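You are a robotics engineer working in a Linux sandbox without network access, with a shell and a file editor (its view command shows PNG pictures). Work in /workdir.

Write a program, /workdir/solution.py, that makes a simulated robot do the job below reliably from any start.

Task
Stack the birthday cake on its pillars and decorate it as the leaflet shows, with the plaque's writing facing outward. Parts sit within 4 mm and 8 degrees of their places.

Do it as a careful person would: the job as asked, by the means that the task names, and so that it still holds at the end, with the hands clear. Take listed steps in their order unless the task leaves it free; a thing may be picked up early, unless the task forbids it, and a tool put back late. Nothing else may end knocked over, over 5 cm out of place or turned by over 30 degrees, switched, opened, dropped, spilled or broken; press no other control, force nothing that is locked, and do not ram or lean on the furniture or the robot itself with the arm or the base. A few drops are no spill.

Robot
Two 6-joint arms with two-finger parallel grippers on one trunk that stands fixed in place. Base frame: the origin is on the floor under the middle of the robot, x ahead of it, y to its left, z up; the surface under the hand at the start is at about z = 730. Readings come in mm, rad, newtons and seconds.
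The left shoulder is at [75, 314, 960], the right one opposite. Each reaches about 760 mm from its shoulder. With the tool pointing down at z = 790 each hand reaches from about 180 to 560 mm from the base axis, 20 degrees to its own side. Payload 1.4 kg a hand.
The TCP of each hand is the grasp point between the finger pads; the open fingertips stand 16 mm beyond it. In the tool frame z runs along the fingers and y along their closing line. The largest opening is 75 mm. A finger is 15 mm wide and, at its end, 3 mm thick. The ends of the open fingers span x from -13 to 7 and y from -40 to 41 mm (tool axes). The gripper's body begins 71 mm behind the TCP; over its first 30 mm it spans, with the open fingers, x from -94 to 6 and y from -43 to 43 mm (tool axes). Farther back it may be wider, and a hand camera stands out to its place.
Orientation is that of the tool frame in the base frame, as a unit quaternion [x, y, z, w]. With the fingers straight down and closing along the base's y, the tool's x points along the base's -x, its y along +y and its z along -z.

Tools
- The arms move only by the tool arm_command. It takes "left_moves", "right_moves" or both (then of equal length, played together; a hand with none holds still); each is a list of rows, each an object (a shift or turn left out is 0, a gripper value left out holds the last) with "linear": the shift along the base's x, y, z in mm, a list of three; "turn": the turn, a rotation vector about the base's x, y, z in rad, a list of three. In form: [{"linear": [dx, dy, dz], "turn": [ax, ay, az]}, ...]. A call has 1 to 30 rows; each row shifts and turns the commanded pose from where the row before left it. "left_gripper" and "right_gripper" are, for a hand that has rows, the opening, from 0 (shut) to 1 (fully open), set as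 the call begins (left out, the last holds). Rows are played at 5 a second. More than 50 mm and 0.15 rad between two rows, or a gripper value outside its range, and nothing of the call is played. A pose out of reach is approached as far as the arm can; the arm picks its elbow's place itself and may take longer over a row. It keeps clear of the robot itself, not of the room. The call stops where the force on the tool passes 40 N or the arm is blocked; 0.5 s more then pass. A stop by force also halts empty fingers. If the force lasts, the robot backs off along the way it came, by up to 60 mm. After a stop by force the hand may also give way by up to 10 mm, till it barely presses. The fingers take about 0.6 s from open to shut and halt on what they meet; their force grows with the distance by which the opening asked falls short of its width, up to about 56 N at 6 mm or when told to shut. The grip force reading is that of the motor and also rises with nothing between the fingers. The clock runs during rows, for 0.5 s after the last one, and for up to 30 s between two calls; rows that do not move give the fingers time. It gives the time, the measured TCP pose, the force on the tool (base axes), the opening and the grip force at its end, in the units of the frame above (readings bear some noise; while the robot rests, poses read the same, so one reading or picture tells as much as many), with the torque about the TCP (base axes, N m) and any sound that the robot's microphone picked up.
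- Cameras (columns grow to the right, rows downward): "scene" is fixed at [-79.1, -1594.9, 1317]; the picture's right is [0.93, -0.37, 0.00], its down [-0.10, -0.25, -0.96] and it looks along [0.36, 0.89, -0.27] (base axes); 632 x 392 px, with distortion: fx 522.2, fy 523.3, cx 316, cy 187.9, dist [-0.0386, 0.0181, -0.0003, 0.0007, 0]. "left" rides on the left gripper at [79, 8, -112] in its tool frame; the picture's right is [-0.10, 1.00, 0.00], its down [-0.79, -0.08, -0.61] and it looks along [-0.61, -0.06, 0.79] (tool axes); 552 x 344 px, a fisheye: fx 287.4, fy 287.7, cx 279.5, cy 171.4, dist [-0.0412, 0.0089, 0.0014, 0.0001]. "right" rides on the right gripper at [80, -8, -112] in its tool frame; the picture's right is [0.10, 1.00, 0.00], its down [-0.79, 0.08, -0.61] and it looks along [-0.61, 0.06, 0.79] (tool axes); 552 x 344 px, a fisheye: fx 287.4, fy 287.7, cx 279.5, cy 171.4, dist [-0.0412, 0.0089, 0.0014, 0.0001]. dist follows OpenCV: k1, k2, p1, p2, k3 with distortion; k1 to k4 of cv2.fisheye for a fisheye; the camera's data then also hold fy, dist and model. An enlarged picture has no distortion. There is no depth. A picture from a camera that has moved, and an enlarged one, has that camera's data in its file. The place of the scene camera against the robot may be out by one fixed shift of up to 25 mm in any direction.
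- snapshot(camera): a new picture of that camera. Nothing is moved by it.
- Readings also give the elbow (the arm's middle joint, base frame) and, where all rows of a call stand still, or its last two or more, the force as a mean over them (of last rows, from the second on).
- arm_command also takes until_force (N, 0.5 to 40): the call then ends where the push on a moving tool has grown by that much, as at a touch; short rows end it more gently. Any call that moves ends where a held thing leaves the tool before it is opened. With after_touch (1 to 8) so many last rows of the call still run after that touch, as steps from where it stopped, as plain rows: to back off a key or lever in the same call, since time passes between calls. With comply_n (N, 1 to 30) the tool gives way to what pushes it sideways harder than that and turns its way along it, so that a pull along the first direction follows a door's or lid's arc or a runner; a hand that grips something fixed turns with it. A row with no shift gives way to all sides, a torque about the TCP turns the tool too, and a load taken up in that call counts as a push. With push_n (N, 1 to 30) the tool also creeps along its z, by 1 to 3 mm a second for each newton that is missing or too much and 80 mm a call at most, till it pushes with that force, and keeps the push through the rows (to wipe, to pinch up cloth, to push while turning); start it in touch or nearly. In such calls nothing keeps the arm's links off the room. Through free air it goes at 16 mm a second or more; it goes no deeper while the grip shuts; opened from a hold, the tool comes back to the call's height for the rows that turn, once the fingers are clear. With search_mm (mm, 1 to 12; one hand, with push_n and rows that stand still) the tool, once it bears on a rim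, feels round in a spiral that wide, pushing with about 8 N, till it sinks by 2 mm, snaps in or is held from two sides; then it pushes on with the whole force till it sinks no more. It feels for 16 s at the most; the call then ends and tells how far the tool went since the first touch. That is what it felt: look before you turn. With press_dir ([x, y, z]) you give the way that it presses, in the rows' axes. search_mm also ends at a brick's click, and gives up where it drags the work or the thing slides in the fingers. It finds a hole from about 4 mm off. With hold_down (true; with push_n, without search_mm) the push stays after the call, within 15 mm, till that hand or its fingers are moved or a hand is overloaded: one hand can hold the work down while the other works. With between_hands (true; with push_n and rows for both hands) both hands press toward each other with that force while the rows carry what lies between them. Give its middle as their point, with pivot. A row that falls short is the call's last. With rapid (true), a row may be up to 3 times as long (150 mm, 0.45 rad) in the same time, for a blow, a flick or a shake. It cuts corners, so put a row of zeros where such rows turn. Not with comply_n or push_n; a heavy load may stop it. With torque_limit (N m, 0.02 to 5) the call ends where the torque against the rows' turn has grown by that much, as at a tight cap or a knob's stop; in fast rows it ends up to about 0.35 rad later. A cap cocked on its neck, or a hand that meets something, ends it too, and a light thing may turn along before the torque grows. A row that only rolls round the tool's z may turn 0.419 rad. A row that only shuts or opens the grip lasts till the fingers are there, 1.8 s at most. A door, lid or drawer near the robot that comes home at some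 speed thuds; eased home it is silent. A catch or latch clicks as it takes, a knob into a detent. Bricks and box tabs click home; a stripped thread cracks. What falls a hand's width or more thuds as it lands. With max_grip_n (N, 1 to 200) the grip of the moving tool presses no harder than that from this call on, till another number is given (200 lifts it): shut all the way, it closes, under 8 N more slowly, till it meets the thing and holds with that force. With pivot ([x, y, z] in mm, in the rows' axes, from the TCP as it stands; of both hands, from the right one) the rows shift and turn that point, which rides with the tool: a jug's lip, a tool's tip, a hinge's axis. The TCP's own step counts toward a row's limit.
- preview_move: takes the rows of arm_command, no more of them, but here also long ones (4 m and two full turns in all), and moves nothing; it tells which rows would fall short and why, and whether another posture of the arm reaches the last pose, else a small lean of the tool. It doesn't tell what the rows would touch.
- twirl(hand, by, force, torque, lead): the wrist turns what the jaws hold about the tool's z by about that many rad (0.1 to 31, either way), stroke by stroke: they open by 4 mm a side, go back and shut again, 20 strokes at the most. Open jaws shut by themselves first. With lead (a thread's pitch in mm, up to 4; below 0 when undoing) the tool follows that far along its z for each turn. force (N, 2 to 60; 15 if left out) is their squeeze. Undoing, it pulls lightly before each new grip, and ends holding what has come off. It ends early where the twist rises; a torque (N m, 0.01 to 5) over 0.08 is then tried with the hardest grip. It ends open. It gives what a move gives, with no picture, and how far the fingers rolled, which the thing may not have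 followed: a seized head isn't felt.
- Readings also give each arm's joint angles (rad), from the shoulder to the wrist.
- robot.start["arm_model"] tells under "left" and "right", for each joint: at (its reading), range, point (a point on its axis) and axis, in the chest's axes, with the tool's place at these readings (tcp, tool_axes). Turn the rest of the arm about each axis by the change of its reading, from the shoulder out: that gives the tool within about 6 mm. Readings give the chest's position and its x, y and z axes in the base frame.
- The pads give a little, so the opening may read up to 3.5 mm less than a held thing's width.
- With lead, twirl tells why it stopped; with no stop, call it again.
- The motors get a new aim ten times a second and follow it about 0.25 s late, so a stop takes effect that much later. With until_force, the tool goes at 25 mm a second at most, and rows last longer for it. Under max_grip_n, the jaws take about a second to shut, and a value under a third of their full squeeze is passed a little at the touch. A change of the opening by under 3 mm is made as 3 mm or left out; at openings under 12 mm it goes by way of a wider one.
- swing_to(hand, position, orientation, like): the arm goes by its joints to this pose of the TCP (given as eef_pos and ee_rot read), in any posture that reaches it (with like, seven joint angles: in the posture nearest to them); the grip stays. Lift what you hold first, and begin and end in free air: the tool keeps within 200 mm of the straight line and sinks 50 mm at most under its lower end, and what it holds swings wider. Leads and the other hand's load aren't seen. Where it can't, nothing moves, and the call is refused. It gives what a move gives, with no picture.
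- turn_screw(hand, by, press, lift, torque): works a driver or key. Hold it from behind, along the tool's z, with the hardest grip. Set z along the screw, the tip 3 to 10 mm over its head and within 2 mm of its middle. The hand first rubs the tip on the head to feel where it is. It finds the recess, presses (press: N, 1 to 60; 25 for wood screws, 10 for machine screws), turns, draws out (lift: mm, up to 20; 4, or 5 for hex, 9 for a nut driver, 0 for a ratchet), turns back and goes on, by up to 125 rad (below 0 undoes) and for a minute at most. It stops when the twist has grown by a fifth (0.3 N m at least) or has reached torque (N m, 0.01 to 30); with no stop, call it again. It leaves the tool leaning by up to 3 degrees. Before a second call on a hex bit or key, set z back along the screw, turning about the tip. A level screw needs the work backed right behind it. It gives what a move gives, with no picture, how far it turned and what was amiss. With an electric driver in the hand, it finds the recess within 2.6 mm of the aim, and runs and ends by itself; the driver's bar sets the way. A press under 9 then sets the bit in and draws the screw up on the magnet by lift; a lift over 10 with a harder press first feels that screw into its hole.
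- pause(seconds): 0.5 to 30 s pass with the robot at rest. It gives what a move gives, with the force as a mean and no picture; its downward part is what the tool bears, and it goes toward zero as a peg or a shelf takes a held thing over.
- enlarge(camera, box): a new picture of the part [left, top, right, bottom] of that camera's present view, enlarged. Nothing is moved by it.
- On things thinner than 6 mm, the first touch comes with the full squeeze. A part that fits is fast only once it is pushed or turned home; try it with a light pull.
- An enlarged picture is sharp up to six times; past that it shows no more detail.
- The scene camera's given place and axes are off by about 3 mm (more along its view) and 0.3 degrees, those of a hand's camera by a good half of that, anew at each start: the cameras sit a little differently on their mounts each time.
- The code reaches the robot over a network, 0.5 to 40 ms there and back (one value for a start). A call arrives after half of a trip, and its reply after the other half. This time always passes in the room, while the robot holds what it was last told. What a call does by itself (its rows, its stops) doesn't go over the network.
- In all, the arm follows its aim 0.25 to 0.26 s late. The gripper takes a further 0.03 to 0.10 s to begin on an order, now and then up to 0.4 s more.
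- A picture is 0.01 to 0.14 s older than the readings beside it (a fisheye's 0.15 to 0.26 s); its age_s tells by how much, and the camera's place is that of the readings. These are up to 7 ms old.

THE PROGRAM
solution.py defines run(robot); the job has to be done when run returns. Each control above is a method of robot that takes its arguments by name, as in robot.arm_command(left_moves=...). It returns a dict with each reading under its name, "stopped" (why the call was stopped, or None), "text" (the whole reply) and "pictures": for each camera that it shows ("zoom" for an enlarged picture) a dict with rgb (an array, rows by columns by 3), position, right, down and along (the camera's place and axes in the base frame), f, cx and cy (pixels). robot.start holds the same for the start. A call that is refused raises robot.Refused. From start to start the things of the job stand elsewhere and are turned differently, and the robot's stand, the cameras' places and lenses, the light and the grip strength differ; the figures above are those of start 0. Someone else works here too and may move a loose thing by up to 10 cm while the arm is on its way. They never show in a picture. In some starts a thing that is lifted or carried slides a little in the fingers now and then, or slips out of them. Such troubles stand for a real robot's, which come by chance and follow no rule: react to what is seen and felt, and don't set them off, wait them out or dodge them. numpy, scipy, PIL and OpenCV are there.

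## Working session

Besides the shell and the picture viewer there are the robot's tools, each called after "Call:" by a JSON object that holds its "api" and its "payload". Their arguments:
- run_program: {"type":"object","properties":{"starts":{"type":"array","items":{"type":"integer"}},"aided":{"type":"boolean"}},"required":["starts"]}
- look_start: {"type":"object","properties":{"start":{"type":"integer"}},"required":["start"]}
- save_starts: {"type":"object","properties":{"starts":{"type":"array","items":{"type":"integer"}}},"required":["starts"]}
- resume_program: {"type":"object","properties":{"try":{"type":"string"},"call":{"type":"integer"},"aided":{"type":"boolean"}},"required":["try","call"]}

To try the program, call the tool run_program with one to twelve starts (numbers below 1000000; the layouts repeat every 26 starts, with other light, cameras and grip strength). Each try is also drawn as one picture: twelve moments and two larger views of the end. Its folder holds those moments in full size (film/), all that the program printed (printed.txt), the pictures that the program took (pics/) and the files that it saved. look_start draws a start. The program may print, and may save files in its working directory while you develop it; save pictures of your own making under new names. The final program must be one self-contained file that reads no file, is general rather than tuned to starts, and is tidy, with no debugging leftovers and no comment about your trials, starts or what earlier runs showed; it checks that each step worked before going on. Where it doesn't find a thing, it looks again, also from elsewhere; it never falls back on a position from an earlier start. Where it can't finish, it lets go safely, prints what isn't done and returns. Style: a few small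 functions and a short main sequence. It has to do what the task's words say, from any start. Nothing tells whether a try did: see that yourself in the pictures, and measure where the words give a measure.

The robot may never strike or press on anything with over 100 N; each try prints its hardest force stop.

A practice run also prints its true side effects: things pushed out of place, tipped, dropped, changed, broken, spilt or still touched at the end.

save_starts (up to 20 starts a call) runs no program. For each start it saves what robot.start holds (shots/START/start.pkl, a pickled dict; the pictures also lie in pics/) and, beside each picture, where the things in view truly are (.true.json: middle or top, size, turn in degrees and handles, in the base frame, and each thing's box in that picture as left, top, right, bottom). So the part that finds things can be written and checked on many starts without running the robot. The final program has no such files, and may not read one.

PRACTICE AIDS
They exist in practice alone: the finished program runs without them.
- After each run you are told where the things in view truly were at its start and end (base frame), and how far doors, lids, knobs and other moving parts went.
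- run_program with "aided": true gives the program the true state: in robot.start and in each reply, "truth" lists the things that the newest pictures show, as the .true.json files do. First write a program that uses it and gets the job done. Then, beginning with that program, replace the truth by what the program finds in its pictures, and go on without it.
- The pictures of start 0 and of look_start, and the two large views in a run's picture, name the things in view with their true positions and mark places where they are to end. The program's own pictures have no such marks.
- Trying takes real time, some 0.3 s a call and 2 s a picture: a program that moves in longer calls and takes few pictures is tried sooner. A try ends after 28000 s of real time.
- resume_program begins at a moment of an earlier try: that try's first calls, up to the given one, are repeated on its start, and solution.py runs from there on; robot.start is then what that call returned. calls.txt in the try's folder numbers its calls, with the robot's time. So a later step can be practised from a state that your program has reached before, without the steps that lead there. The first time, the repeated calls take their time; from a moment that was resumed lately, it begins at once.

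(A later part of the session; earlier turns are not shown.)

```bash
cd /workdir; cat src/5_world.py src/6_parts.py
```

```text
# ---------------------------------------------------------------- the bench

class Bench:
    """Both arms and all things, at first with only a rough idea of where these stand."""

    def __init__(self, robot):
        self.belief = Belief()
        self.left, self.right = Arm(robot, "left", self.belief), Arm(robot, "right", self.belief)
        self.things, self.found = [], set()
        furniture = [box([150, 1200], [-900, 700], [TABLE, 690]), box([-150, 163], [-440, 440], [820, 910])]
        self.room = self.add("room", ([Solid(piece) for piece in furniture], []), None, (0, 0, 0), [0] * 6)
        self.cake = self.add("large tier", large_tier(), None, (610, -10, TABLE + 90), LOST)
        self.stand = self.add("stand", holder(lathe([(0, 63), (-55, 63)]), PILLAR_SEATS, 6.8), None, (520, -270, TABLE + 55), LOST)
        self.tier = self.add("small tier", small_tier(), self.stand, -PLATE_BOTTOM * UP, SEATED)
        self.block = self.add("block", holder(box([-57, 57], [-58, 58], [0, -49]), BLOCK_SEATS[:3], 5.6), None, (480, -450, TABLE + 49), LOST)
        self.pillars = [self.add("pillar", pillar(), self.block, seat, SEATED) for seat in BLOCK_SEATS[:3]]
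        self.plaque = self.add("plaque", plaque(), self.block, BLOCK_SEATS[3], SEATED)
        self.tray = self.add("tray", holder(box([-76, 76], [-130, 130], [0, -31.5]), TRAY_SEATS, 3.5), None, (510, 290, TABLE + 31.5), LOST)
        models = {"pink rose": rose("pink"), "yellow rose": rose("yellow"), "crown": crown(), "candle": candle()}
        for name, seat in zip(TRAY, TRAY_SEATS):
            self.add(name, models[name], self.tray, seat, SEATED)
        self.beyond = self.add("rest of the table", ([Solid(box([-150, 300], [-85, -400], [0, 130]))], []), None, (0, 0, 0), [0] * 6)
        self.found.add(self.room)

    def add(self, name, model, parent, place, sigma):
        self.things.append(Thing(self.belief, name, *model).put(parent, frame(place), sigma))
        return self.things[-1]

    def group(self, root):
        """The thing and all that stands on it."""
        return [root] + [member for thing in self.things if thing.parent is root for member in self.group(thing)]

    def standing(self, *but):
        return [thing for root in self.found for thing in self.group(root) if thing not in but]

    def obstacles(self):
        return self.standing() + [thing for arm in (self.left, self.right) for thing in arm.body + self.group(arm)[1:]]


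class Clearance:
    """Tells how far a hand, with its arm and its load, would be from the things round it.

    Fingers set to a `width` are meant to work close to things, and count as 6 mm farther off than they are.
    """

    def __init__(self, bench, arm, width=None, but=(), load=()):
        other = bench.left if arm is bench.right else bench.right
        self.things = bench.standing(*but) + other.body + [other.camera] + bench.group(other)[1:]
        self.arm, self.around = arm, [(s, t.pose()) for t in self.things for s in t.solids if s.planes is not None]
        self.centres = np.array([apply(T, solid.centre) for solid, T in self.around])
        self.radii = np.array([solid.radius for solid, _ in self.around])
        half = (arm.width if width is None else width) / 2
        self.hand = [(s, frame([0, y, 0]), 6 * bool(width and y and s in t.solids[:2]))
                     for t, y in zip(arm.body + [arm.camera], (half, -half, 0, 0)) for s in t.solids]
        self.hand += [(s, inv(arm.pose()) @ t.pose(), 0) for t in load for s in t.solids if s.planes is not None]

    def at(self, q, most=30.0):
        T, joints, _ = self.arm.chain(q + self.arm.error())
        links, gap = np.r_[np.linspace(joints[4], joints[3], 3), np.linspace(joints[3], joints[2], 6)[1:]], most
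        for solid, on_tool, allowance in self.hand:
            pose = T @ on_tool
            for k in np.flatnonzero(norm(self.centres - apply(pose, solid.centre), axis=1) < self.radii + solid.radius + gap):
                other, relative = self.around[k][0], inv(self.around[k][1]) @ pose
                gap = min(gap, allowance + other.distance(apply(relative, solid.points)).min(),
                          allowance + solid.distance(apply(inv(relative), other.points)).min())
        for k in np.flatnonzero(norm(self.centres - links[:, None], axis=2).min(0) < self.radii + 45 + gap):
            gap = min(gap, self.around[k][0].distance(apply(inv(self.around[k][1]), links)).min() - 45)
        return gap

    def along(self, path, most=30.0):
        return -np.inf if path is None else min(self.at(q, most) for q in path)


def travel(bench, arm, goal):
    """Take the hand to the goal by the shortest clear way that leads over one stop near each end."""
    room, ends = Clearance(bench, arm, load=bench.group(arm)[1:]), [arm.q, arm.posture(goal)]
    if ends[1] is None:
        raise Trouble(f"the {arm.side} arm cannot reach")
    poses, gaps = [arm.pose(), goal], [room.at(q) for q in ends]

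    def clear(path):
        for q in path[::2] + path[1::2]:
            T = arm.fk(q + arm.error())
            needed = min(margin, *(gap - 2 + 0.4 * norm((T - end)[:2, 3]) for gap, end in zip(gaps, poses)))
            if room.at(q, needed) < needed:
                return False
        return True

    @functools.cache
    def leg(end, stop):
        """From an end straight up, and then aside to the stop."""
        corners = [raised(poses[end], 30)] * int(stop[2] > 30) + [frame(stop) @ poses[end]]
        path = arm.line(corners, 25, ends[end]) if any(stop) else []
        return [ends[end]] + path if path is not None and clear(path) else None

    shifts = [polar(radius, angle, z) for z in (0, 30, 60, 100, 150) for radius, angle in [(0, 0), *((80, a) for a in range(0, 360, 60))]]
    length = lambda pair: norm(pair[0]) + norm(pair[1]) + norm(poses[0][:3, 3] + pair[0] - goal[:3, 3] - pair[1])
    routes = sorted(itertools.product(map(tuple, shifts), repeat=2), key=length)
    for margin in (22, 14, 7):
        leg.cache_clear()
        for first, last in itertools.islice(((a, b) for a, b in routes if leg(0, a) and leg(1, b)), 150):
            out, back = leg(0, first), leg(1, last)
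            middle = list(np.linspace(out[-1], back[-1], int(np.abs(out[-1] - back[-1]).max() / 0.07) + 2))
            if clear(middle[1:-1]):
                return arm.follow(eased(out[1:] + middle[1:-1] + back[::-1]))
    raise Trouble(f"no clear way for the {arm.side} arm")


def park(bench, arm):
    side = 1 if arm is bench.left else -1
    travel(bench, arm, frame([270, 430 * side, 990], pointing(30 * side, 5)))


def look(bench, arm, things, point=None, half=None):
    """Take a picture and fit the belief to these things in it. Returns how well each one fits."""
    return track(View(arm, point, half), things, bench.obstacles(), bench.belief.save())


def viewpoint(point, azimuth, pitch, distance, lean=22):
    """The tool pose from which the hand's camera sees the point in the free half of its picture."""
    R = pointing(azimuth, pitch)
    return frame(point - R @ (distance * rot([0, -np.radians(lean), 0])[:, 2] + [79, 0, -112]), R)


def recognise(bench, view, root, swing):
    """Seek a thing, with all that stands on it, anywhere near its believed place in the picture."""
    group, prior = bench.group(root), bench.belief.save()
    marks = landmarks(view, group)
    for motion in search(view, marks, root.pose()[:3, 3], 150, swing):
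        if align(view, marks, prior, motion) > 0.6:
            fits = track(view, group, set(bench.obstacles() + group), prior)
            if fits and np.mean(list(fits.values())) > 0.45:
                return True
        bench.belief.restore(prior)
    return False


def confirm(bench, view, root):
    """Fit a thing, with all that stands on it, if it is within two centimetres of its believed place."""
    group, obstacles, prior = bench.group(root), bench.obstacles(), bench.belief.save()
    match(view, group, obstacles, prior)
    fits = track(view, group, obstacles, prior)
    if fits and np.mean(list(fits.values())) > 0.45:
        return True
    bench.belief.restore(prior)
    return False


def find(bench, arm, root):
    """Find a thing afresh, looking from one place after another."""
    root.put(None, root.pose(), LOST)
    middle = root.pose()[:3, 3]
    for shift in ([0, 0, 0], [-90, 0, 0], [80, 0, 0], [0, 90, 0], [0, -90, 0]):
        point = middle + shift
        for pitch in (15, 25, 35):
            pose = viewpoint(point, arm.azimuth(point), pitch, 400)
            if arm.posture(pose) is not None:
                travel(bench, arm, pose)
                if recognise(bench, View(arm), root, 0.63 if root in (bench.tray, bench.block) else 0.42):
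                    bench.found.add(root)
                    return
                break
    raise Trouble(f"the {root.name} was not found")


# ---------------------------------------------------------------- placing parts

def root_of(thing):
    return root_of(thing.parent) if isinstance(thing.parent, Thing) else thing


def watch(bench, arm, root, point, half):
    """Look at a thing and what stands on it, and at the hand's load. Returns how well each fits."""
    for part in bench.group(arm)[1:]:
        bench.belief.loosen(part.index, [0.3, 0.1, 0.3, 0.004, 0.01, 0.004])
    return look(bench, arm, bench.group(root) + bench.group(arm)[1:], point, half)


def approach(bench, arm, thing, pose):
    """Go to pose(), a pose near the thing, and make sure that the thing still stands where it was."""
    root = root_of(thing)
    for _ in range(3):
        travel(bench, arm, pose())
        bench.belief.loosen(root.index, NUDGED)
        if confirm(bench, View(arm, thing.pose()[:3, 3], 110), root):
            return
        print('  LOST', root.name)  # dev
        find(bench, arm, root)
    raise Trouble(f"the {thing.name} is not to be seen")


def rate(arm, room, pose, rise, sight):
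    """How good a tool pose is, from `rise` above it down to it: by its clearance, view and joint angles."""
    q = arm.posture(raised(pose, rise))
    path = None if q is None else arm.line([pose], 25, q)
    if path is None:
        return -np.inf
    eye, spots = apply(pose, [80, 0, -112]), sight + np.outer([0, 12, 24], UP)
    blind = sum(hidden(eye, spots, room.things, margin=margin).sum() for margin in (2.0, 7.0))
    stretched = max(0, 1 - min(q[2], path[-1][2])) + max(0, q[3] - 1.25)
    twisted = abs(path[-1][5]) + 2 * abs(path[-1][4] - np.pi / 2)
    gap = room.along([q] + path, 12.0)
    return min(gap, 4 * gap - 9) - blind - 20 * stretched - twisted


def choose(bench, arm, part, place, along=()):
    """The hand's pitch and its azimuths for taking the part and for having it at the place.

    Where things go `along` with the part, the hand keeps its azimuth.
    """
    hold, best = HOLDS[part.name], (-np.inf,)
    ends = [(part.pose(), Clearance(bench, arm, hold.opening, but=[part])),
            (place, Clearance(bench, arm, hold.opening, but=[part, *along]))]
    azimuths = [[bearing(T[:3, 0])] if part is bench.plaque else arm.azimuth((place if along else T)[:3, 3]) + np.arange(-75, 76, 15)
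                for T, _ in ends]
    for rank, pitch in enumerate(hold.pitches):
        scores = np.array([[rate(arm, room, frame(T[:3, 3] + UP * hold.height, pointing(azimuth, pitch)), hold.pin + 25, T[:3, 3] + UP * 4)
                            for azimuth in angles] for (T, room), angles in zip(ends, azimuths)])
        first, last = [scores.min(0).argmax()] * 2 if along else scores.argmax(1)
        best = max(best, (min(scores[0, first], scores[1, last]) - 0.4 * rank, pitch, azimuths[0][first], azimuths[1][last]))
        if best[0] > 7:
            break
    print('  choose', part.name, np.round(best, 1))  # dev
    if best[0] < -6:
        raise Trouble(f"no way to bring the {part.name} to its place")
    return best[1:]


def headroom(part):
    """How far the hand has to rise from its hold for the fingertips to clear the part."""
    return max(solid.points[:, 2].max() for solid in part.solids) - HOLDS[part.name].height + 22


def grasp(bench, arm, part, azimuth, pitch):
    """Shut the fingers on a standing part; from then on the part belongs to the hand."""
    hold, root = HOLDS[part.name], root_of(part)
    pose = lambda height: frame(apply(part.pose(), UP * hold.height) + UP * height, pointing(azimuth, pitch))
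    arm.grip(hold.opening)
    approach(bench, arm, part, lambda: pose(headroom(part) + 20))
    arm.move(pose(headroom(part)), step=10)
    watch(bench, arm, root, pose(0)[:3, 3], 60)
    arm.settle(pose(headroom(part)), tries=1)
    arm.move(pose(4), step=8)
    watch(bench, arm, root, pose(0)[:3, 3], 50)
    arm.settle(pose(0), tries=4)
    print('  grasp err', difference(arm.pose(), pose(0))[:3], end='')  # dev
    arm.grip(0, hold.force)
    arm.grip(0, hold.force)
    print(' width', arm.width)  # dev
    if abs(arm.width - hold.width) > 4:
        raise Trouble(f"the {part.name} is not in the fingers")
    on_tool = inv(arm.pose()) @ part.pose()
    on_tool[1, 3] -= apply(on_tool, UP * hold.height)[1]
    part.put(arm, on_tool, [0.7, 0.3, 0.7, 0.01, 0.02, 0.02])


def draw_out(arm, part):
    start, pin = arm.pose(), HOLDS[part.name].pin
    arm.move(raised(start, pin + 4), step=4, learn=False)
    arm.move(raised(start, pin + 25), step=12)


def set_in(bench, arm, part, support, seat, azimuth):
    """Bring the held part over its hole, line its pin up and lower it until it sits."""
    pin = HOLDS[part.name].pin
    place = lambda: support.pose() @ frame(seat)
    tip = lambda: apply(part.local(), -UP * pin)
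    miss = lambda: apply(inv(place()) @ part.pose(), -UP * pin)

    def pose(height, way=UP):
        """The tool pose that has the pin's tip so high over the hole."""
        T = place() @ inv(part.local())
        turn = 0 if part is bench.plaque else azimuth - bearing(np.cross(T[:3, 1], UP))
        return frame(way * height) @ place() @ frame(UP * pin, turned(turn)) @ inv(part.local())

    def sight(height):
        bench.belief.loosen(support.index, [0.4, 0.4, 0, 0, 0, 0])
        bench.belief.loosen(part.index, [0.3, 0.1, 0.3, 0.004, 0.01, 0.004])
        return look(bench, arm, [support, part], place()[:3, 3] + UP * height, 45)

    bench.belief.loosen(part.index, [1, 0.3, 1, 0.02, 0.05, 0.02])
    approach(bench, arm, support, lambda: pose(25))
    for _ in range(5):
        slant = arm.slant(place()[:3, 3])
        arm.move(pose(9, slant), step=8)
        for _ in range(4):
            fits, before = sight(12), miss()
            print('   hover', (before - slant * before[2])[:2], round(before[2], 1), round(fits.get(part, 0), 2), round(fits.get(support, 0), 2), end='')  # dev
            arm.settle(pose(np.clip(before[2], 4, 8), slant), tip())
            print(' ->', (miss() - slant * miss()[2])[:2], round(miss()[2], 1))  # dev
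            if norm(miss() - before) < 2.5:
                break
        arm.nudge(pose(-3, slant), tip(), learn=False)
        print('   in', miss(), end='')  # dev
        arm.haul(arm.pose(), pose(-10), tip(), -1.5 * UP, step=3)
        print(miss(), end='')  # dev
        if miss()[2] > -6.5:
            arm.shake()
            print(' shaken', miss(), end='')  # dev
        if miss()[2] < -6.5:
            break
    else:
        raise Trouble(f"the {part.name} does not find its hole")
    arm.haul(arm.pose(), pose(-pin), tip(), -2 * UP, step=4)
    print('   down', miss() + UP * pin, end='')  # dev
    arm.haul(arm.pose(), pose(-pin), tip(), -5 * UP)
    print('   pushed', miss() + UP * pin, arm.load(tip()))  # dev


def let_go(bench, arm, part, support, seat):
    """Open the fingers, lift the hand off and check that the part sits in its place."""
    arm.relax()
    arm.grip(HOLDS[part.name].opening)
    spin = bearing((inv(support.pose()) @ part.pose())[:3, 0]) * (part is not bench.plaque)
    part.put(support, frame(seat, turned(spin)), [0.3, 0.3, 1.5, 0.025, 0.025, 0.02])
    arm.move(raised(arm.pose(), headroom(part) + 8), step=8)
    fits = watch(bench, arm, root_of(support), apply(part.pose(), UP * 15), 60)
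    print('  left', round(fits.get(part, 0), 2), bench.belief.x[part.index][:3], np.degrees(bench.belief.x[part.index][3:]))  # dev


def transfer(bench, arm, name, support, seat):
    """Take the nearest free part of that name and set it into the seat."""
    free = [thing for thing in bench.things if thing.name == name and thing.parent in (bench.block, bench.tray)]
    part = min(free, key=lambda thing: norm(thing.pose()[:3, 3] - arm.points[0]))
    pitch, taking, setting = choose(bench, arm, part, support.pose() @ frame(seat))
    grasp(bench, arm, part, taking, pitch)
    draw_out(arm, part)
    set_in(bench, arm, part, support, seat, setting)
    let_go(bench, arm, part, support, seat)
```

```bash
cd /workdir; cat src/7_slide.py src/8_tier.py; cat /tmp/run8.py; cat tools/dev.py tools/log.py; cat build.sh
```

```text
# ---------------------------------------------------------------- sliding things over the table

def dragged(pose, seat, shifts):
    """Where the large tier's middle ends, and how far it is turned, when the pillar in that seat makes the shifts."""
    handle, angle = apply(pose, seat)[:2] + shifts, np.full(len(shifts), np.radians(bearing(pose[:3, :3] @ seat)))
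    radius, friction_radius = norm(seat), 93
    for _ in range(10):
        sideways = np.cos(angle) * shifts[:, 1] - np.sin(angle) * shifts[:, 0]
        angle = angle + radius * sideways / 10 / (radius ** 2 + friction_radius ** 2)
    return handle - radius * np.c_[np.cos(angle), np.sin(angle)], (np.degrees(angle) - bearing(seat) + 180) % 360 - 180


def best_drag(cake, seat, goal, yaw):
    """The shift of a pillar that brings the large tier nearest to the goal and yaw: (miss, shift, new pose)."""
    shifts = box(np.arange(-250, 251, 5), np.arange(-120, 121, 5), [0])
    middles, yaws = dragged(cake.pose(), seat, shifts[:, :2])
    misses = norm(np.c_[(middles - goal) / [12, 12], (yaws - yaw) / 6], axis=1)
    k = misses.argmin()
    return misses[k], shifts[k], frame([*middles[k], cake.pose()[2, 3]], turned(yaws[k]))


def free_spot(bench, wish):
    """The spot nearest to the wish where the large tier's board is clear of the stand, the tray and the block."""
    spots = box(np.arange(-10, 121, 5), np.arange(-80, 81, 5), [TABLE + 10]) + [*wish, 0]
    gaps = [thing.solids[0].distance(apply(inv(thing.pose()), spots)) for thing in (bench.stand, bench.tray, bench.block)]
    return spots[np.argmin(norm(spots[:, :2] - wish, axis=1) + 5 * np.maximum(0, 158 - np.min(gaps, 0))), :2]


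def slide_cake(bench, wish, yaw, handles=3):
    """Slide the large tier toward that spot and yaw, by so many of its pillars in turn."""
    arm, cake, goal = bench.right, bench.cake, free_spot(bench, wish)
    miss = lambda: norm([*(cake.pose()[:2, 3] - goal) / [12, 12], (bearing(cake.pose()[:3, 0]) - yaw) / 6])
    for _ in range(handles):
        if miss() < 1.6:
            return
        pillar = min((p for p in bench.pillars if p.parent is cake), key=lambda p: best_drag(cake, p.base[:3, 3], goal, yaw)[0])
        seat, force = pillar.base[:3, 3], 7.0
        pitch, taking, _ = choose(bench, arm, pillar, best_drag(cake, seat, goal, yaw)[2] @ frame(seat), bench.group(cake))
        grasp(bench, arm, pillar, taking, pitch)
        start, peg = arm.pose(), apply(pillar.local(), np.zeros(3))
        for _ in range(8):
            shift = best_drag(cake, seat, goal, yaw)[1]
            if norm(shift) < 13:
                break
            before, way = pillar.pose()[:3, 3], shift / norm(shift)
            here = frame((before - apply(start, peg)) * [1, 1, 0]) @ start
            arm.haul(here, frame(way * min(norm(shift), 70)) @ here, peg, force * way - UP)
            moved = (pillar.pose()[:3, 3] - before) * [1, 1, 0]
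            force = np.clip(arm.load(peg) @ way, 5, 11) if norm(moved) > 20 else force + 0.5
            (middle,), (angle,) = dragged(cake.pose(), seat, moved[None, :2])
            cake.put(None, frame([*middle, TABLE + 90], turned(angle)), [5, 5, 0.4, 0, 0, 0.1])
            seen = confirm(bench, View(arm, cake.pose()[:3, 3], 130), cake)
            print('   drag', shift, moved, arm.load(peg), np.round([*middle, angle]), seen, cake.pose()[:2, 3], round(bearing(cake.pose()[:3, 0])))  # dev
            if not seen:
                break
        let_go(bench, arm, pillar, cake, seat)


# ---------------------------------------------------------------- the small tier

def shove(bench, thing, goal, force):
    """Draw the stand to the goal, with the open fingers cupped round the top edge of it or of the tier on it."""
    arm, stand, point = bench.right, bench.stand, np.array([5, 0, 1.0])
    way = lambda: (np.r_[goal, 0] - thing.pose()[:3, 3]) * [1, 1, 0]

    def stride():
        """The next stretch of the way, bent round the large tier."""
        step = way() * min(1, 60 / norm(way()))
        radial = (thing.pose()[:3, 3] + step - bench.cake.pose()[:3, 3]) * [1, 1, 0]
        return step + radial * max(0, 215 / norm(radial) - 1)

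    def pose(gap, pitch):
        away = bearing(-stride())
        return frame(thing.pose()[:3, 3] + polar(50.5 + gap, away, -3), pointing(away, pitch)) @ frame(-point)

    arm.grip(70)
    room = Clearance(bench, arm, but=[thing, stand])
    pitch = max(range(15, 50, 5), key=lambda p: min(rate(arm, room, T, 30, T[:3, 3]) for T in
                                                    (pose(10, p), frame(way()) @ pose(0, p))) - p / 10)
    approach(bench, arm, thing, lambda: raised(pose(10, pitch), 30))
    arm.move(pose(8, pitch), step=8)
    watch(bench, arm, stand, thing.pose()[:3, 3], 90)
    for _ in range(8):
        if norm(way()) < 12:
            break
        start, ahead = pose(0, pitch), stride() / norm(stride())
        poses = glide(arm.pose(), start, 2) + glide(start, frame(stride()) @ start, 5)
        drive({arm: arm.strained(poses, point, force * (ahead - UP * np.tan(np.radians(pitch))))})
        moved = (apply(arm.pose(), point) - apply(start, point)) * [1, 1, 0]
        stand.put(None, frame(moved) @ stand.pose(), [4, 4, 0.3, 0, 0, 0.06])
        seen = confirm(bench, View(arm, thing.pose()[:3, 3], 90), stand)
        print('   shove', pitch, moved, arm.load(point), seen, stand.pose()[:2, 3], round(bearing(stand.pose()[:3, 0])))  # dev
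    arm.relax()
    arm.move(frame(-10 * arm.pose()[:3, 0] * [1, 1, 0] + 5 * UP) @ arm.pose(), raised(arm.pose(), 45), step=8)


class Slot:
    """A hand turned on its side. The plate's rim lies on its lower finger, and the upper one keeps it there.

    The fingers never shut on the plate, as they would crush it.
    """

    GAP, SLOPE, SQUEEZE = 13.0, 30, 2.2

    def __init__(self, arm, angle, roll, swing):
        R = pointing(angle + 180, 90 - self.SLOPE, roll)
        lower = -np.sign(R[2, 1])
        self.arm, self.outward, self.weight = arm, polar(1, angle), 2.7
        self.point = np.array([-3, lower * self.GAP / 2, 8])
        self.on_tier = frame(polar(84, angle, PLATE_BOTTOM), rot(-lower * R[:, 1] * np.radians(swing)) @ R) @ frame(-self.point)

    def pose(self, tier, out):
        return frame(tier.pose()[:3, 3] + out * self.outward) @ self.on_tier

    def contact(self):
        return apply(self.arm.pose(), self.point)

    def enter(self, bench):
        arm, tier = self.arm, bench.tier
        arm.grip(24)
        approach(bench, arm, tier, lambda: self.pose(tier, 45))
        for out in (22, 10, 2):
            arm.move(self.pose(tier, out), step=5)
            fits = watch(bench, arm, bench.stand, self.contact() - 30 * self.outward, 70)
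            print('   slot', arm.side, out, difference(arm.pose(), self.pose(tier, out))[:3], round(fits.get(tier, 0), 2), end='')  # dev
            arm.settle(self.pose(tier, out), self.point)
            print(' ->', difference(arm.pose(), self.pose(tier, out))[:3])  # dev
        arm.grip(self.GAP)

    def plan(self, contact, turn, steps, share):
        """Commands that bring the rim's place to that point, with the hand turned by so many degrees."""
        goal = frame(contact, turned(turn) @ self.on_tier[:3, :3]) @ frame(-self.point)
        poses = [between(self.arm.pose(), goal, s) for s in np.linspace(0, 1, steps)]
        return self.arm.strained(poses, self.point, share[0] * self.weight * UP - share[1] * self.SQUEEZE * turned(turn) @ self.outward)


def bear(bench, slots, goal, step=6.0, share=(1, 1), learn=True):
    """Carry the small tier on both hands to the goal, then look where it is."""
    tier = bench.tier
    before = np.array([slot.contact() for slot in slots])
    aims = apply(goal @ inv(tier.pose()), before)
    turn = bearing(aims[0] - aims[1]) - bearing(slots[0].outward)
    steps = max(4, int(norm(aims - before, axis=1).max() / step) + 2)
    drive({slot.arm: slot.plan(aim, turn, steps, share) for slot, aim in zip(slots, aims)})
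    after = np.array([slot.contact() for slot in slots])
    for slot, aim, reached in zip(slots, aims, after):
        slot.weight = np.clip(slot.weight + learn * 0.05 * (aim - reached)[2], 1.5, 4.5)
    old, new = (ends[0] - ends[1] for ends in (before, after))
    motion = frame(after.mean(0), rot(np.cross(old, new) / norm(old) / norm(new))) @ frame(-before.mean(0))
    tier.put(None, motion @ tier.pose(), [4, 4, 4, 0.03, 0.03, 0.005])
    print('  bear', (after - aims).round(1).tolist(), 'gap', round(norm(new), 1), 'load', [slot.arm.load(slot.point).round(1).tolist() for slot in slots])  # dev
    for slot in slots:
        view, prior, obstacles = View(slot.arm, tier.pose()[:3, 3] - 50 * UP, 130), bench.belief.save(), bench.obstacles()
        match(view, [tier], obstacles, prior, 9)
        fits = track(view, [tier] + bench.group(bench.cake), obstacles, prior)
        print(round(fits.get(tier, 0), 2), end=' ')  # dev
    print(tier.pose()[:3, 3], np.degrees(rotvec(tier.pose()[:3, :3])), [apply(inv(tier.pose()), slot.contact()).round(1).tolist() for slot in slots])  # dev


def stack(bench):
    """Lift the small tier off its stand with both hands and set its studs into the pillars."""
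    tier, cake = bench.tier, bench.cake
    slots = [Slot(bench.right, -76, 90, -22), Slot(bench.left, 104, -90, -15)]
    for slot in slots:
        slot.enter(bench)
    start = tier.pose()
    tier.put(None, start, NUDGED)
    bench.found.add(tier)
    bear(bench, slots, start, share=(0.3, 1), learn=False)
    for height, step in ((10, 3), (25, 3), (135, 6)):
        bear(bench, slots, raised(start, height), step)
    seat = frame(UP * (PILLAR_HEIGHT - PLATE_BOTTOM))
    place = lambda height: raised(cake.pose() @ seat, height)
    studs = lambda: apply(inv(place(0)) @ tier.pose(), np.array(PILLAR_SEATS) - 74 * UP) - PILLAR_SEATS + 74 * UP
    bear(bench, slots, between(tier.pose(), place(38), 0.5))
    bear(bench, slots, place(38))
    for _ in range(4):
        for _ in range(4):
            bear(bench, slots, place(22), 3, learn=False)
            print('   studs', studs().round(1).tolist())  # dev
            if norm(studs()[:, :2], axis=1).max() < 2:
                break
        bear(bench, slots, place(4), 3, learn=False)
        print('   studs', studs().round(1).tolist())  # dev
        if studs()[:, 2].max() < 10:
            break
    else:
        raise Trouble("the small tier's studs do not find the pillars")
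    bear(bench, slots, place(-1), 3, share=(0, 0.4), learn=False)
    print('   studs', studs().round(1).tolist())  # dev
    bench.found.remove(tier)
    tier.put(cake, seat, [1.2, 1.2, 0.5, 0.005, 0.005, 0.02])
    for slot in slots:
        slot.arm.relax()
        slot.arm.grip(22)
    for slot in slots:
        slot.arm.move(frame(40 * slot.outward) @ slot.arm.pose(), step=5)
    for slot in slots:
        park(bench, slot.arm)


def survey(bench):
    left, right = bench.left, bench.right
    park(bench, right)
    find(bench, left, bench.tray)
    find(bench, left, bench.cake)
    View(left, bench.cake.pose()[:3,3]+[230,-50,0], 130)
    park(bench, left)
    for thing in (bench.cake, bench.stand, bench.block):
        find(bench, right, thing)
    bench.beyond.base = frame([450, bench.block.pose()[1, 3], TABLE])
    bench.found.add(bench.beyond)

def tr(bench):
    t=bench.left.robot.snapshot(camera='scene').get('truth',[]); print('  TRUE',[(x['name'][:5],x['centre'],x['yaw']+90) for x in t if 'tier' in x['name']])
def s_pillars(bench):
    cake=bench.cake
    x,y=cake.pose()[:2,3]
    for seat,goal,yaw in zip(PILLAR_SEATS[::-1],([x-75,y],[x-150,(y-35)/2],[350,-20]),(-15,0,-3)):
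        transfer(bench,bench.right,'pillar',cake,seat)
        slide_cake(bench,goal,yaw,1 if goal[0]>370 else 3); tr(bench)
    park(bench,bench.right)
def s_roses(bench):
    for colour,seats in ROSE_SEATS.items():
        for seat in seats: transfer(bench,bench.left,colour+' rose',bench.cake,seat)
    park(bench,bench.left)
def s_plaque(bench):
    try: choose(bench,bench.right,bench.plaque,bench.cake.pose()@frame(PLAQUE_SEAT))
    except Trouble: slide_cake(bench,[435,-35],0); tr(bench)
    transfer(bench,bench.right,'plaque',bench.cake,PLAQUE_SEAT)
def s_arrange(bench):
    bench.left.home=bench.stand.pose()[:2,3]
    slide_cake(bench,[312,-65],bearing(bench.tier.pose()[:3,0]))
    shove(bench,bench.tier,bench.cake.pose()[:2,3]+[205,-73],3.5); tr(bench)
def s_stack(bench):
    stack(bench); tr(bench)
def s_top(bench):
    transfer(bench,bench.left,'crown',bench.tier,np.zeros(3))
    for seat in CANDLE_SEATS: transfer(bench,bench.left,'candle',bench.tier,seat)
    park(bench,bench.left)
def s_stand(bench):
    find(bench,bench.right,bench.stand)
    shove(bench,bench.stand,bench.left.home,1.0); park(bench,bench.right)
STEPS=[survey,s_pillars,s_roses,s_plaque,s_arrange,s_stack,s_top,s_stand]
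def run(robot):
  import traceback
  try:
    if 'STATE' in globals(): bench=restore(robot); first=[s.__name__ for s in STEPS].index(FROM)+1
    else: bench=Bench(robot); first=0
    for step in STEPS[first:]:
        step(bench); mark(bench,step.__name__)
    print('\n'*50+'ALL DONE')
  except Exception as e:
    traceback.print_exc(file=__import__('sys').stdout); mark(bench,'end'); print('\n'*50+'FAILED in',step.__name__,repr(e))
  finally: dump()
def overlay(view, things, obstacles, scale=1):
    im = np.clip(np.exp(view.log) - 8, 0, 255)
    im = np.ascontiguousarray(np.clip(im[..., ::-1] * min(2.0, 215 / np.percentile(im, 99)), 0, 255).astype(np.uint8))
    if scale != 1: im = cv2.resize(im, None, fx=scale, fy=scale, interpolation=cv2.INTER_CUBIC)
    px = lambda uv: np.int32(np.round(((uv + 0.5) * scale - 0.5) * 16))
    for t, s, p, n in outlines(view, things, obstacles):
        for uv in view.project(apply(t.pose(), p)): cv2.circle(im, tuple(px(uv)), 10, (0, 255, 0), -1, cv2.LINE_AA, 4)
    return im


# ---- development logging
import pickle as _pickle
np.set_printoptions(precision=1, suppress=True, linewidth=200)
SHOTS, MARKS, CURRENT = [], {}, {}
def _all(b): return b.things + [t for a in (b.left, b.right) for t in a.body + [a.camera]] + [b.left, b.right]
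def _state(b, dtype=float):
    A = _all(b); used = np.flatnonzero(np.diag(b.belief.P) > 0)
    return dict(x=b.belief.x.copy(), used=used, P=b.belief.P[np.ix_(used, used)].astype(dtype), found=[A.index(t) for t in b.found],
                things=[(A.index(t.parent) if t.parent else None, t.base) for t in A[:-2]],
                arms=[{k: v for k, v in vars(a).items() if k not in ('robot', 'belief', 'camera', 'body')} for a in A[-2:]])
def _start(robot):
    start = {k: v for k, v in robot.start.items() if k != 'truth'}
    start['pictures'] = {c: dict(p, rgb=p['rgb'].shape) for c, p in start['pictures'].items()}
    return start
def _rebuild(robot, start, s):
    robot.start = dict(start, pictures={c: dict(p, rgb=np.zeros(p['rgb'], np.uint8)) for c, p in start['pictures'].items()})
    keep = Arm.synchronise; Arm.synchronise = lambda self: None
    b = Bench(robot); Arm.synchronise = keep; A = _all(b)
    b.belief.x, b.found = s['x'].copy(), {A[k] for k in s['found']}
    b.belief.P[:] = 0; b.belief.P[np.ix_(s['used'], s['used'])] = s['P']
    for t, (p, base) in zip(A, s['things']): t.parent, t.base = (None if p is None else A[p]), base
    for a, d in zip(A[-2:], s['arms']): vars(a).update(d)
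    return b
_init = Bench.__init__
def _bench_init(self, robot): _init(self, robot); CURRENT['bench'] = self
Bench.__init__ = _bench_init
_take = View.take
def _view_take(self, picture, q=None):
    _take(self, picture, q); b = CURRENT['bench']
    if q is None:
        self.n = len(SHOTS)
        SHOTS.append(dict(side=self.arm.side, f=self.f, c=self.c, dist=self.dist, on_tool=self.on_tool, prior=_state(b, np.float32),
                          image=cv2.imencode('.png', picture['rgb'])[1]))
View.take = _view_take
_track = track
def track(view, things, obstacles, prior, *a, **k):
    fits = _track(view, things, obstacles, prior, *a, **k)
    im = overlay(view, things, obstacles); n = view.n; A = _all(CURRENT['bench'])
    SHOTS[n].update(things=[A.index(t) for t in things], fits={A.index(t): v for t, v in fits.items()}, x=view.arm.belief.x.copy())
    cv2.putText(im, f"{n} " + " ".join(f"{t.name[:2]}{v:.1f}" for t, v in list(fits.items())[:8]), (4, im.shape[0] - 6), cv2.FONT_HERSHEY_SIMPLEX, 0.5, (0, 255, 255), 1)
    cv2.imwrite(f"ov_{n:03d}.jpg", im); print(f'[{n}]', end='')
    return fits
def dump():
    _pickle.dump((_start(CURRENT['bench'].left.robot), SHOTS), open('shots.pkl', 'wb'))
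def truth(robot, name, camera='scene'):
    return [(t['centre'], t['yaw'], t['tilt']) for t in robot.snapshot(camera=camera).get('truth', []) if name in t['name']]
def mark(b, name):
    """checkpoint for resumed tries"""
    robot = b.left.robot; r = robot.pause(seconds=0.5)
    MARKS[name] = dict(_state(b), clock=r['clock'], start=_start(robot))
    _pickle.dump(MARKS, open('marks.pkl', 'wb')); print('MARK', name, r['clock'])
def restore(robot):
    import base64, zlib
    s = _pickle.loads(zlib.decompress(base64.b64decode(STATE)))
    return _rebuild(robot, s['start'], s)
#!/bin/bash
# build.sh [extra files]: joins the sources into solution.py
cat src/[1-9]_*.py "$@" > solution.py
```

```bash
cd /workdir; cat tools/offb.py; cat /tmp/dry1.py; cat tools/res.py; cat tools/shot.py; cat /tmp/ed.py; cat /tmp/stat.py
```

```text
import pickle,time,sys,glob,json
exec(''.join(open(f).read() for f in sorted(glob.glob('src/[1-8]_*.py'))+['tools/dev.py']))
sys.path.insert(0,'tools'); from mont import mont
np.set_printoptions(precision=2,suppress=True,linewidth=200)
class Stub:
    Refused=KeyError
    def __init__(s,start): s.start=start
    def swing_to(s,**k): return s.start
def layout(s):
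    """bench with the true layout"""
    d=pickle.load(open(f'shots/{s}/start.pkl','rb')); b=Bench(Stub(d)); th={}
    for c in ('scene','right','left'):
        for t in json.load(open(f'shots/{s}/pics/000_{c}.true.json'))['things']: th[t['name']]=t
    def put(thing,name,z,local=(0,0,0)):
        t=th[name]; R=rot(UP*np.radians(t['yaw']+90)); thing.put(None,frame(np.r_[t['centre'][:2],z]-R@local,R),[0]*6); b.found.add(thing)
    put(b.cake,'large cake tier',820); put(b.stand,'small cake tier',785); put(b.tray,'gold crown',761.5,(0,-52,0))
    return b

class Fake:
    """ideal robot for dry runs"""
    Refused=KeyError
    def __init__(s,start): s.start=start; s.time=0; s.calls=0
    def swing_to(s,**k): raise KeyError
    def snapshot(s,**k): return {}
    enlarge=pause=snapshot
def dry(s):
    """bench whose arms go exactly where they are told"""
    global look,recognise,View,drive,confirm
    b=layout(s); b.log=[]
    def send(arm,commands,**o):
        for c in commands:
            b.log.append((arm,np.array(c)))
        arm.command=arm.q=np.array(commands[-1]); arm.robot.time+=len(commands)*0.2+0.5
        g=o.get(arm.side+'_gripper')
        if g is not None:
            arm.width=75*g; arm.body[0].base,arm.body[1].base=frame([0,arm.width/2,0]),frame([0,-arm.width/2,0])
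    def drive(plans,**o):
        for arm,c in plans.items(): send(arm,c,**o)
    for a in (b.left,b.right): a.play=np.full(6,1e-9); a.robot=Fake(a.robot.start); a.STIFFNESS=np.full(6,1e12)
    look=lambda bench,arm,things,*a,**k:{t:1.0 for t in things}
    View=lambda *a,**k:None
    truth={t:t.pose() for t in (b.cake,b.stand,b.tray,b.block)}
    def recognise(bench,view,root,*a,**k):
        if root not in seen: root.put(None,truth[root],[0]*6); seen.add(root)
        return True
    seen=set(); confirm=lambda *a:True
    return b

def decorate(b):
    seats=PILLAR_SEATS+[PLAQUE_SEAT]
    for t,s in zip(b.pillars+[b.plaque],seats): t.put(b.cake,frame(s),[0]*6)
    for c in ('pink','yellow'):
        for t,s in zip([t for t in b.things if t.name==c+' rose'],ROSE_SEATS[c]): t.put(b.cake,frame(s),[0]*6)
exec(open('tools/offb.py').read())
import sys
b=dry(int(sys.argv[1])); 
g=Arm.grip
def grip(s,w,f=200):
    g(s,w,f)
    if w==0: s.width=HOLDS[CUR[0]].width
Arm.grip=grip
CUR=['pillar']; _g=grasp
def grasp(b,a,p,*k): CUR[0]=p.name; _g(b,a,p,*k)
SHOTS=[]; Bench=lambda r:b; dump=lambda:0; mark=lambda b,n:print('MARK',n); truth=lambda *a:''; match=lambda *a:0; track=lambda *a:{}
b.found={b.room}
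exec(open(sys.argv[2]).read()); t=time.time(); run(b.left.robot); print(time.time()-t, b.left.robot.time+b.right.robot.time)
# res.py RUNDIR MARK runfile : build a solution that resumes from a mark; prints the call number
import sys,pickle,glob,zlib,base64
run,name,body=sys.argv[1:4]
s=pickle.load(open(f'runs/{run}/marks.pkl','rb'))[name]
src=''.join(open(f).read() for f in sorted(glob.glob('src/[1-8]_*.py'))+['tools/dev.py','tools/log.py'])
open('solution.py','w').write(src+f'\nFROM={name!r}\nSTATE={base64.b64encode(zlib.compress(pickle.dumps(s)))!r}\n'+open(body).read())
calls=[l.split() for l in open(f'runs/{run}/calls.txt') if l.split()[-1]=='pause']
print(run,'call',min(calls,key=lambda l:abs(float(l[1])-s['clock'])),s['clock'])
# offline access to the logged pictures: b,view,things=shot('037_start29',5)
exec(open('tools/offb.py').read())
_keep=(track,View.take); exec(open('tools/log.py').read()); track,View.take=_keep
np.set_printoptions(precision=2,suppress=True,linewidth=200)
_cache={}
def shots(run):
    if run not in _cache: _cache[run]=pickle.load(open(f'runs/{run}/shots.pkl','rb'))
    return _cache[run][1]
def shot(run,n,post=False):
    s=shots(run)[n]; b=_rebuild(Stub(None),_cache[run][0],s['prior']); v=View.__new__(View)
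    v.arm=getattr(b,s['side']); v.f,v.c,v.dist,v.on_tool=s['f'],s['c'],s['dist'],s['on_tool']
    v.rgb=cv2.imdecode(s['image'],1); v.log=np.log(cv2.GaussianBlur(v.rgb.astype(np.float32),(0,0),0.8)+8)
    if post and 'x' in s: b.belief.x=s['x'].copy()
    A=_all(b); return b,v,[A[k] for k in s.get('things',[])]
def sub(f,a,b):
    s=open(f).read(); assert s.count(a)==1,(f,a,s.count(a)); open(f,'w').write(s.replace(a,b))
import re,glob,sys,numpy as np
np.set_printoptions(precision=1,suppress=True,linewidth=200)
rows={}
for f in sorted(sum((glob.glob(f'/workdir/runs/{r}_start*/printed.txt') for r in sys.argv[1:]),[])):
    name=None
    for l in open(f):
        m=re.search(r'choose (\w+( rose)?)',l)
        if m: name=m[1].split()[-1]
        m=re.search(r' in (\[.*?\])(\[.*?\]).*down (\[.*?\]) +pushed (\[.*?\]) (\[.*?\])',l)
        if m: rows.setdefault(name,[]).append(np.concatenate([np.array(g[1:-1].split(),float) for g in m.groups()]))
        m=re.search(r'left (\S+) (\[.*?\])',l)
        if m and 'slot' not in l: rows.setdefault(name+' fit',[]).append([float(m[1]),float(m[2][1:-1].split()[2])])
for k,v in rows.items():
    v=np.array(v); print(k,len(v)); 
    for q in (0,10,50,90,100): print('   ',q,np.percentile(v,q,axis=0))
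```

```bash
cd /workdir; ls runs | tr '\n' ' '; ls runs/*_start8; grep -n "choose\|left \|hover\| in \[" runs/043_start76/printed.txt | sed -n 1,200p | grep -n -B8 -A3 "left 0.[01]" | cut -c1-260
```

```text
002_start1 004_start3 005_start2 006_start8 007_start7 008_start2 009_start4 010_start4 011_start4 011_start9 012_start4 013_start4 014_start26 014_start27 014_start28 014_start29 014_start30 014_start31 014_start32 014_start33 014_start34 014_start35 014_start36 014_start37 015_start27 015_start29 015_start32 016_start30 017_start29 017_start34 018_start30 018_start33 019_start48 019_start50 020_start38 021_start38 021_start46 022_start38 023_start38 024_start38 025_start38 026_start38 027_start38 028_start29 028_start38 029_start29 029_start38 030_start29 030_start38 031_start29 031_start33 032_start29 033_start29 034_start29 035_start29 036_start29 036_start33 036_start38 037_start29 037_start33 037_start50 038_start29 038_start33 039_start29 039_start33 039_start43 040_start29 041_start29 042_start29 043_start55 043_start57 043_start60 043_start63 043_start65 043_start70 043_start72 043_start76 calls.txt
film
film.png
pics
printed.txt
solution.py
53-79:[94]   hover [-0.5 -0.3] 9.5 0.88 0.59 -> [ 0.9 -0.7] 11.7
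54-80:[95]   hover [ 1. -1.] 11.6 0.98 0.71 -> [0.2 1. ] 12.6
55-81:   in [ 0.7 -0.5 -3.3][ -1.4  -0.6 -15.8]   down [0.2 0.7 2.8]   pushed [-2.3 -0.5 -2.7] [ 0.1  0.4 -4.2]
56-82:[96]  left 0.98 [ 0.   0.1 -1.2] [-0.5 -0.1  0. ]
57-83:  choose yellow rose [  5.3  35.  -18.1 -61.4]
58-85:[100][101]   hover [ 0.2 -0.3] 10.7 0.73 0.65 -> [ 0.5 -0.1] 6.7
59-86:[102]   hover [ 0.4 -1.7] 7.0 0.81 0.59 -> [ 0.8 -0.2] 7.7
60-87:   in [ 1.7 -1.4  0.9][ 2.2 -3.1 -8.1]   down [ 8.1 -9.2 11.3]   pushed [ 6.3 -9.9  8.9] [ 0.1  0.6 -6.3]
61:88:[103]  left 0.1 [ 0.3  0.3 -0.5] [-3.   2.4  0. ]
62-90:  choose plaque [  3.7  15.  -16.5  -2.3]
63-91:  choose plaque [  3.7  15.  -16.5  -2.3]
64-93:[107][108]   hover [1.2 3.1] 5.2 0.73 0.78 -> [-0.1  0.3] 5.6
```

```bash
cd /workdir; python3 /tmp/stat.py 043; awk '{print $NF}' runs/043_start55/calls.txt | sort | uniq -c; head -3 runs/043_start55/calls.txt; grep MARK runs/043_start55/printed.txt; ls runs/043_start55 | grep -v ov_
```

```text
pillar 24
    0 [ -2.4  -0.9  -5.1  -7.3  -3.9 -27.   -3.5  -1.9  -5.   -2.9  -2.4  -8.   -1.7  -1.2  -5.4]
    10 [ -1.4  -0.6  -3.7  -5.7  -3.2 -24.7  -3.   -1.4  -4.5  -2.3  -1.9  -5.1  -0.6  -0.3  -4.9]
    50 [ -0.6  -0.1  -1.7  -2.5  -2.4 -18.7  -1.9  -0.6  -1.9  -1.5  -1.2  -2.5  -0.2  -0.1  -4.5]
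    90 [  0.1   0.6   1.6  -1.5  -1.3 -14.9  -1.    0.3  -0.   -0.7  -0.3  -1.1   0.1   0.1  -3.4]
    100 [  0.6   1.2   2.1  -0.8  -0.6 -11.6  -0.4   0.6   2.8  -0.5   0.   -1.    0.3   0.1  -2.1]
pillar fit 64
    0 [ 0.3 -1.6]
    10 [ 0.4 -1.3]
    50 [ 0.5 -0.7]
    90 [ 0.6 -0.3]
    100 [0.7 2.6]
rose 64
    0 [ -2.   -1.4  -8.8  -3.5  -3.1 -21.7  -4.3  -9.2  -4.5  -4.5  -9.9  -6.5  -0.6  -0.7  -6.3]
    10 [ -1.4  -0.2  -3.6  -2.3  -0.2 -19.6  -2.6  -0.5  -2.9  -2.8  -0.3  -3.8  -0.4  -0.3  -5.2]
    50 [ -0.5   0.5  -1.8  -1.1   1.1 -13.8  -1.2   0.9  -1.7  -1.6   1.6  -1.8   0.    0.1  -4.5]
    90 [  0.2   1.1   0.6   0.7   2.4 -10.5   0.2   2.5   0.6   0.2   2.9  -0.2   0.2   0.7  -3.1]
    100 [ 1.7  2.3  1.5  2.2  3.4 -8.1  8.1  3.9 11.3  6.3  3.6  8.9  0.7  1.2 -1.8]
rose fit 64
    0 [ 0.1 -2.7]
    10 [ 1.  -1.7]
    50 [ 1.  -0.9]
    90 [ 1.  -0.5]
    100 [ 1.  -0.3]
plaque 8
    0 [ -1.3  -1.2  -3.4  -1.6  -1.5 -11.3  -1.2  -1.3  -4.3  -1.7  -1.4  -2.   -0.5  -0.5  -5.8]
    10 [ -1.3  -0.8  -3.   -1.6  -1.3 -11.1  -0.9  -0.9  -2.7  -1.6  -1.2  -1.8  -0.3  -0.3  -5.5]
    50 [-0.7 -0.3 -2.2  0.4 -0.6 -9.9 -0.2 -0.7  0.1 -0.1 -0.5 -0.8 -0.1 -0.1 -4.8]
    90 [ 0.6 -0.  -1.4  1.5 -0.2 -9.1  0.4  0.5  1.7  1.   0.4  0.2  0.2  0.2 -3.7]
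    100 [ 1.1  0.1 -1.   1.6 -0.1 -9.   0.6  0.7  2.1  1.3  1.4  0.3  0.2  0.2 -2.6]
plaque fit 8
    0 [ 0.4 -1.4]
    10 [ 0.6 -1.1]
    50 [ 0.8 -0.5]
    90 [ 0.9 -0.1]
    100 [0.9 0.1]
crown 4
    0 [ -0.9  -0.8  -4.5  -3.    0.3 -16.2  -2.9   0.1  -1.3  -2.4   0.8  -8.6  -0.3   0.2  -4.4]
    10 [ -0.8  -0.5  -4.1  -2.8   0.5 -15.9  -2.5   0.1  -1.3  -2.2   0.9  -7.1  -0.3   0.3  -4.2]
    50 [ -0.4   0.4  -3.   -1.8   1.1 -15.2  -1.3   0.8  -0.9  -1.5   1.4  -3.5  -0.2   0.5  -3.6]
    90 [  0.3   0.8  -2.4  -0.8   1.3 -13.2  -0.5   2.1  -0.1  -0.6   1.8  -2.4  -0.1   0.6  -3.1]
    100 [  0.5   0.8  -2.3  -0.6   1.4 -12.5  -0.4   2.4   0.1  -0.3   1.8  -1.9  -0.1   0.7  -2.9]
crown fit 4
    0 [0.6 0.2]
    10 [0.6 0.2]
    50 [0.6 0.3]
    90 [0.7 0.5]
    100 [0.7 0.5]
candle 24
    0 [ -1.5  -1.8 -10.6  -2.1  -3.  -14.8  -1.6  -1.4  -2.7  -2.7  -3.3  -7.4  -0.9  -0.9  -8. ]
    10 [ -1.1  -0.9  -6.7  -1.7  -1.  -14.2  -1.1  -0.8  -1.7  -1.8  -0.6  -6.8  -0.5  -0.1  -5.2]
    50 [ -0.2   0.1  -2.7  -0.2   0.3 -12.4  -0.3   0.2   0.6  -1.3   0.8  -2.2  -0.1   0.3  -4. ]
    90 [ 0.8  1.   0.6  0.5  1.6 -9.7  1.3  1.4  2.5 -0.5  2.2 -0.6  0.4  0.9 -2.8]
    100 [ 2.   1.2  1.2  0.6  1.9 -8.8  2.2  2.2  3.6  0.1  2.7  2.   1.   1.  -2.1]
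candle fit 24
    0 [0.6 1. ]
    10 [0.7 1.3]
    50 [0.7 1.7]
    90 [0.8 2.3]
    100 [0.8 2.5]
    657 arm_command
    199 enlarge
      8 pause
     11 snapshot
      2 swing_to
1 0.8 s swing_to
2 1.6 s swing_to
3 4.4 s arm_command
[0][1][3][4][5]MARK survey 33.7
MARK s_pillars 406.2
MARK s_roses 966.2
MARK s_plaque 1027.6
MARK s_arrange 1105.7
MARK s_stack 1248.5
MARK s_top 1686.5
MARK s_stand 1730.7
calls.txt
film
film.png
marks.pkl
pics
printed.txt
shots.pkl
solution.py
```

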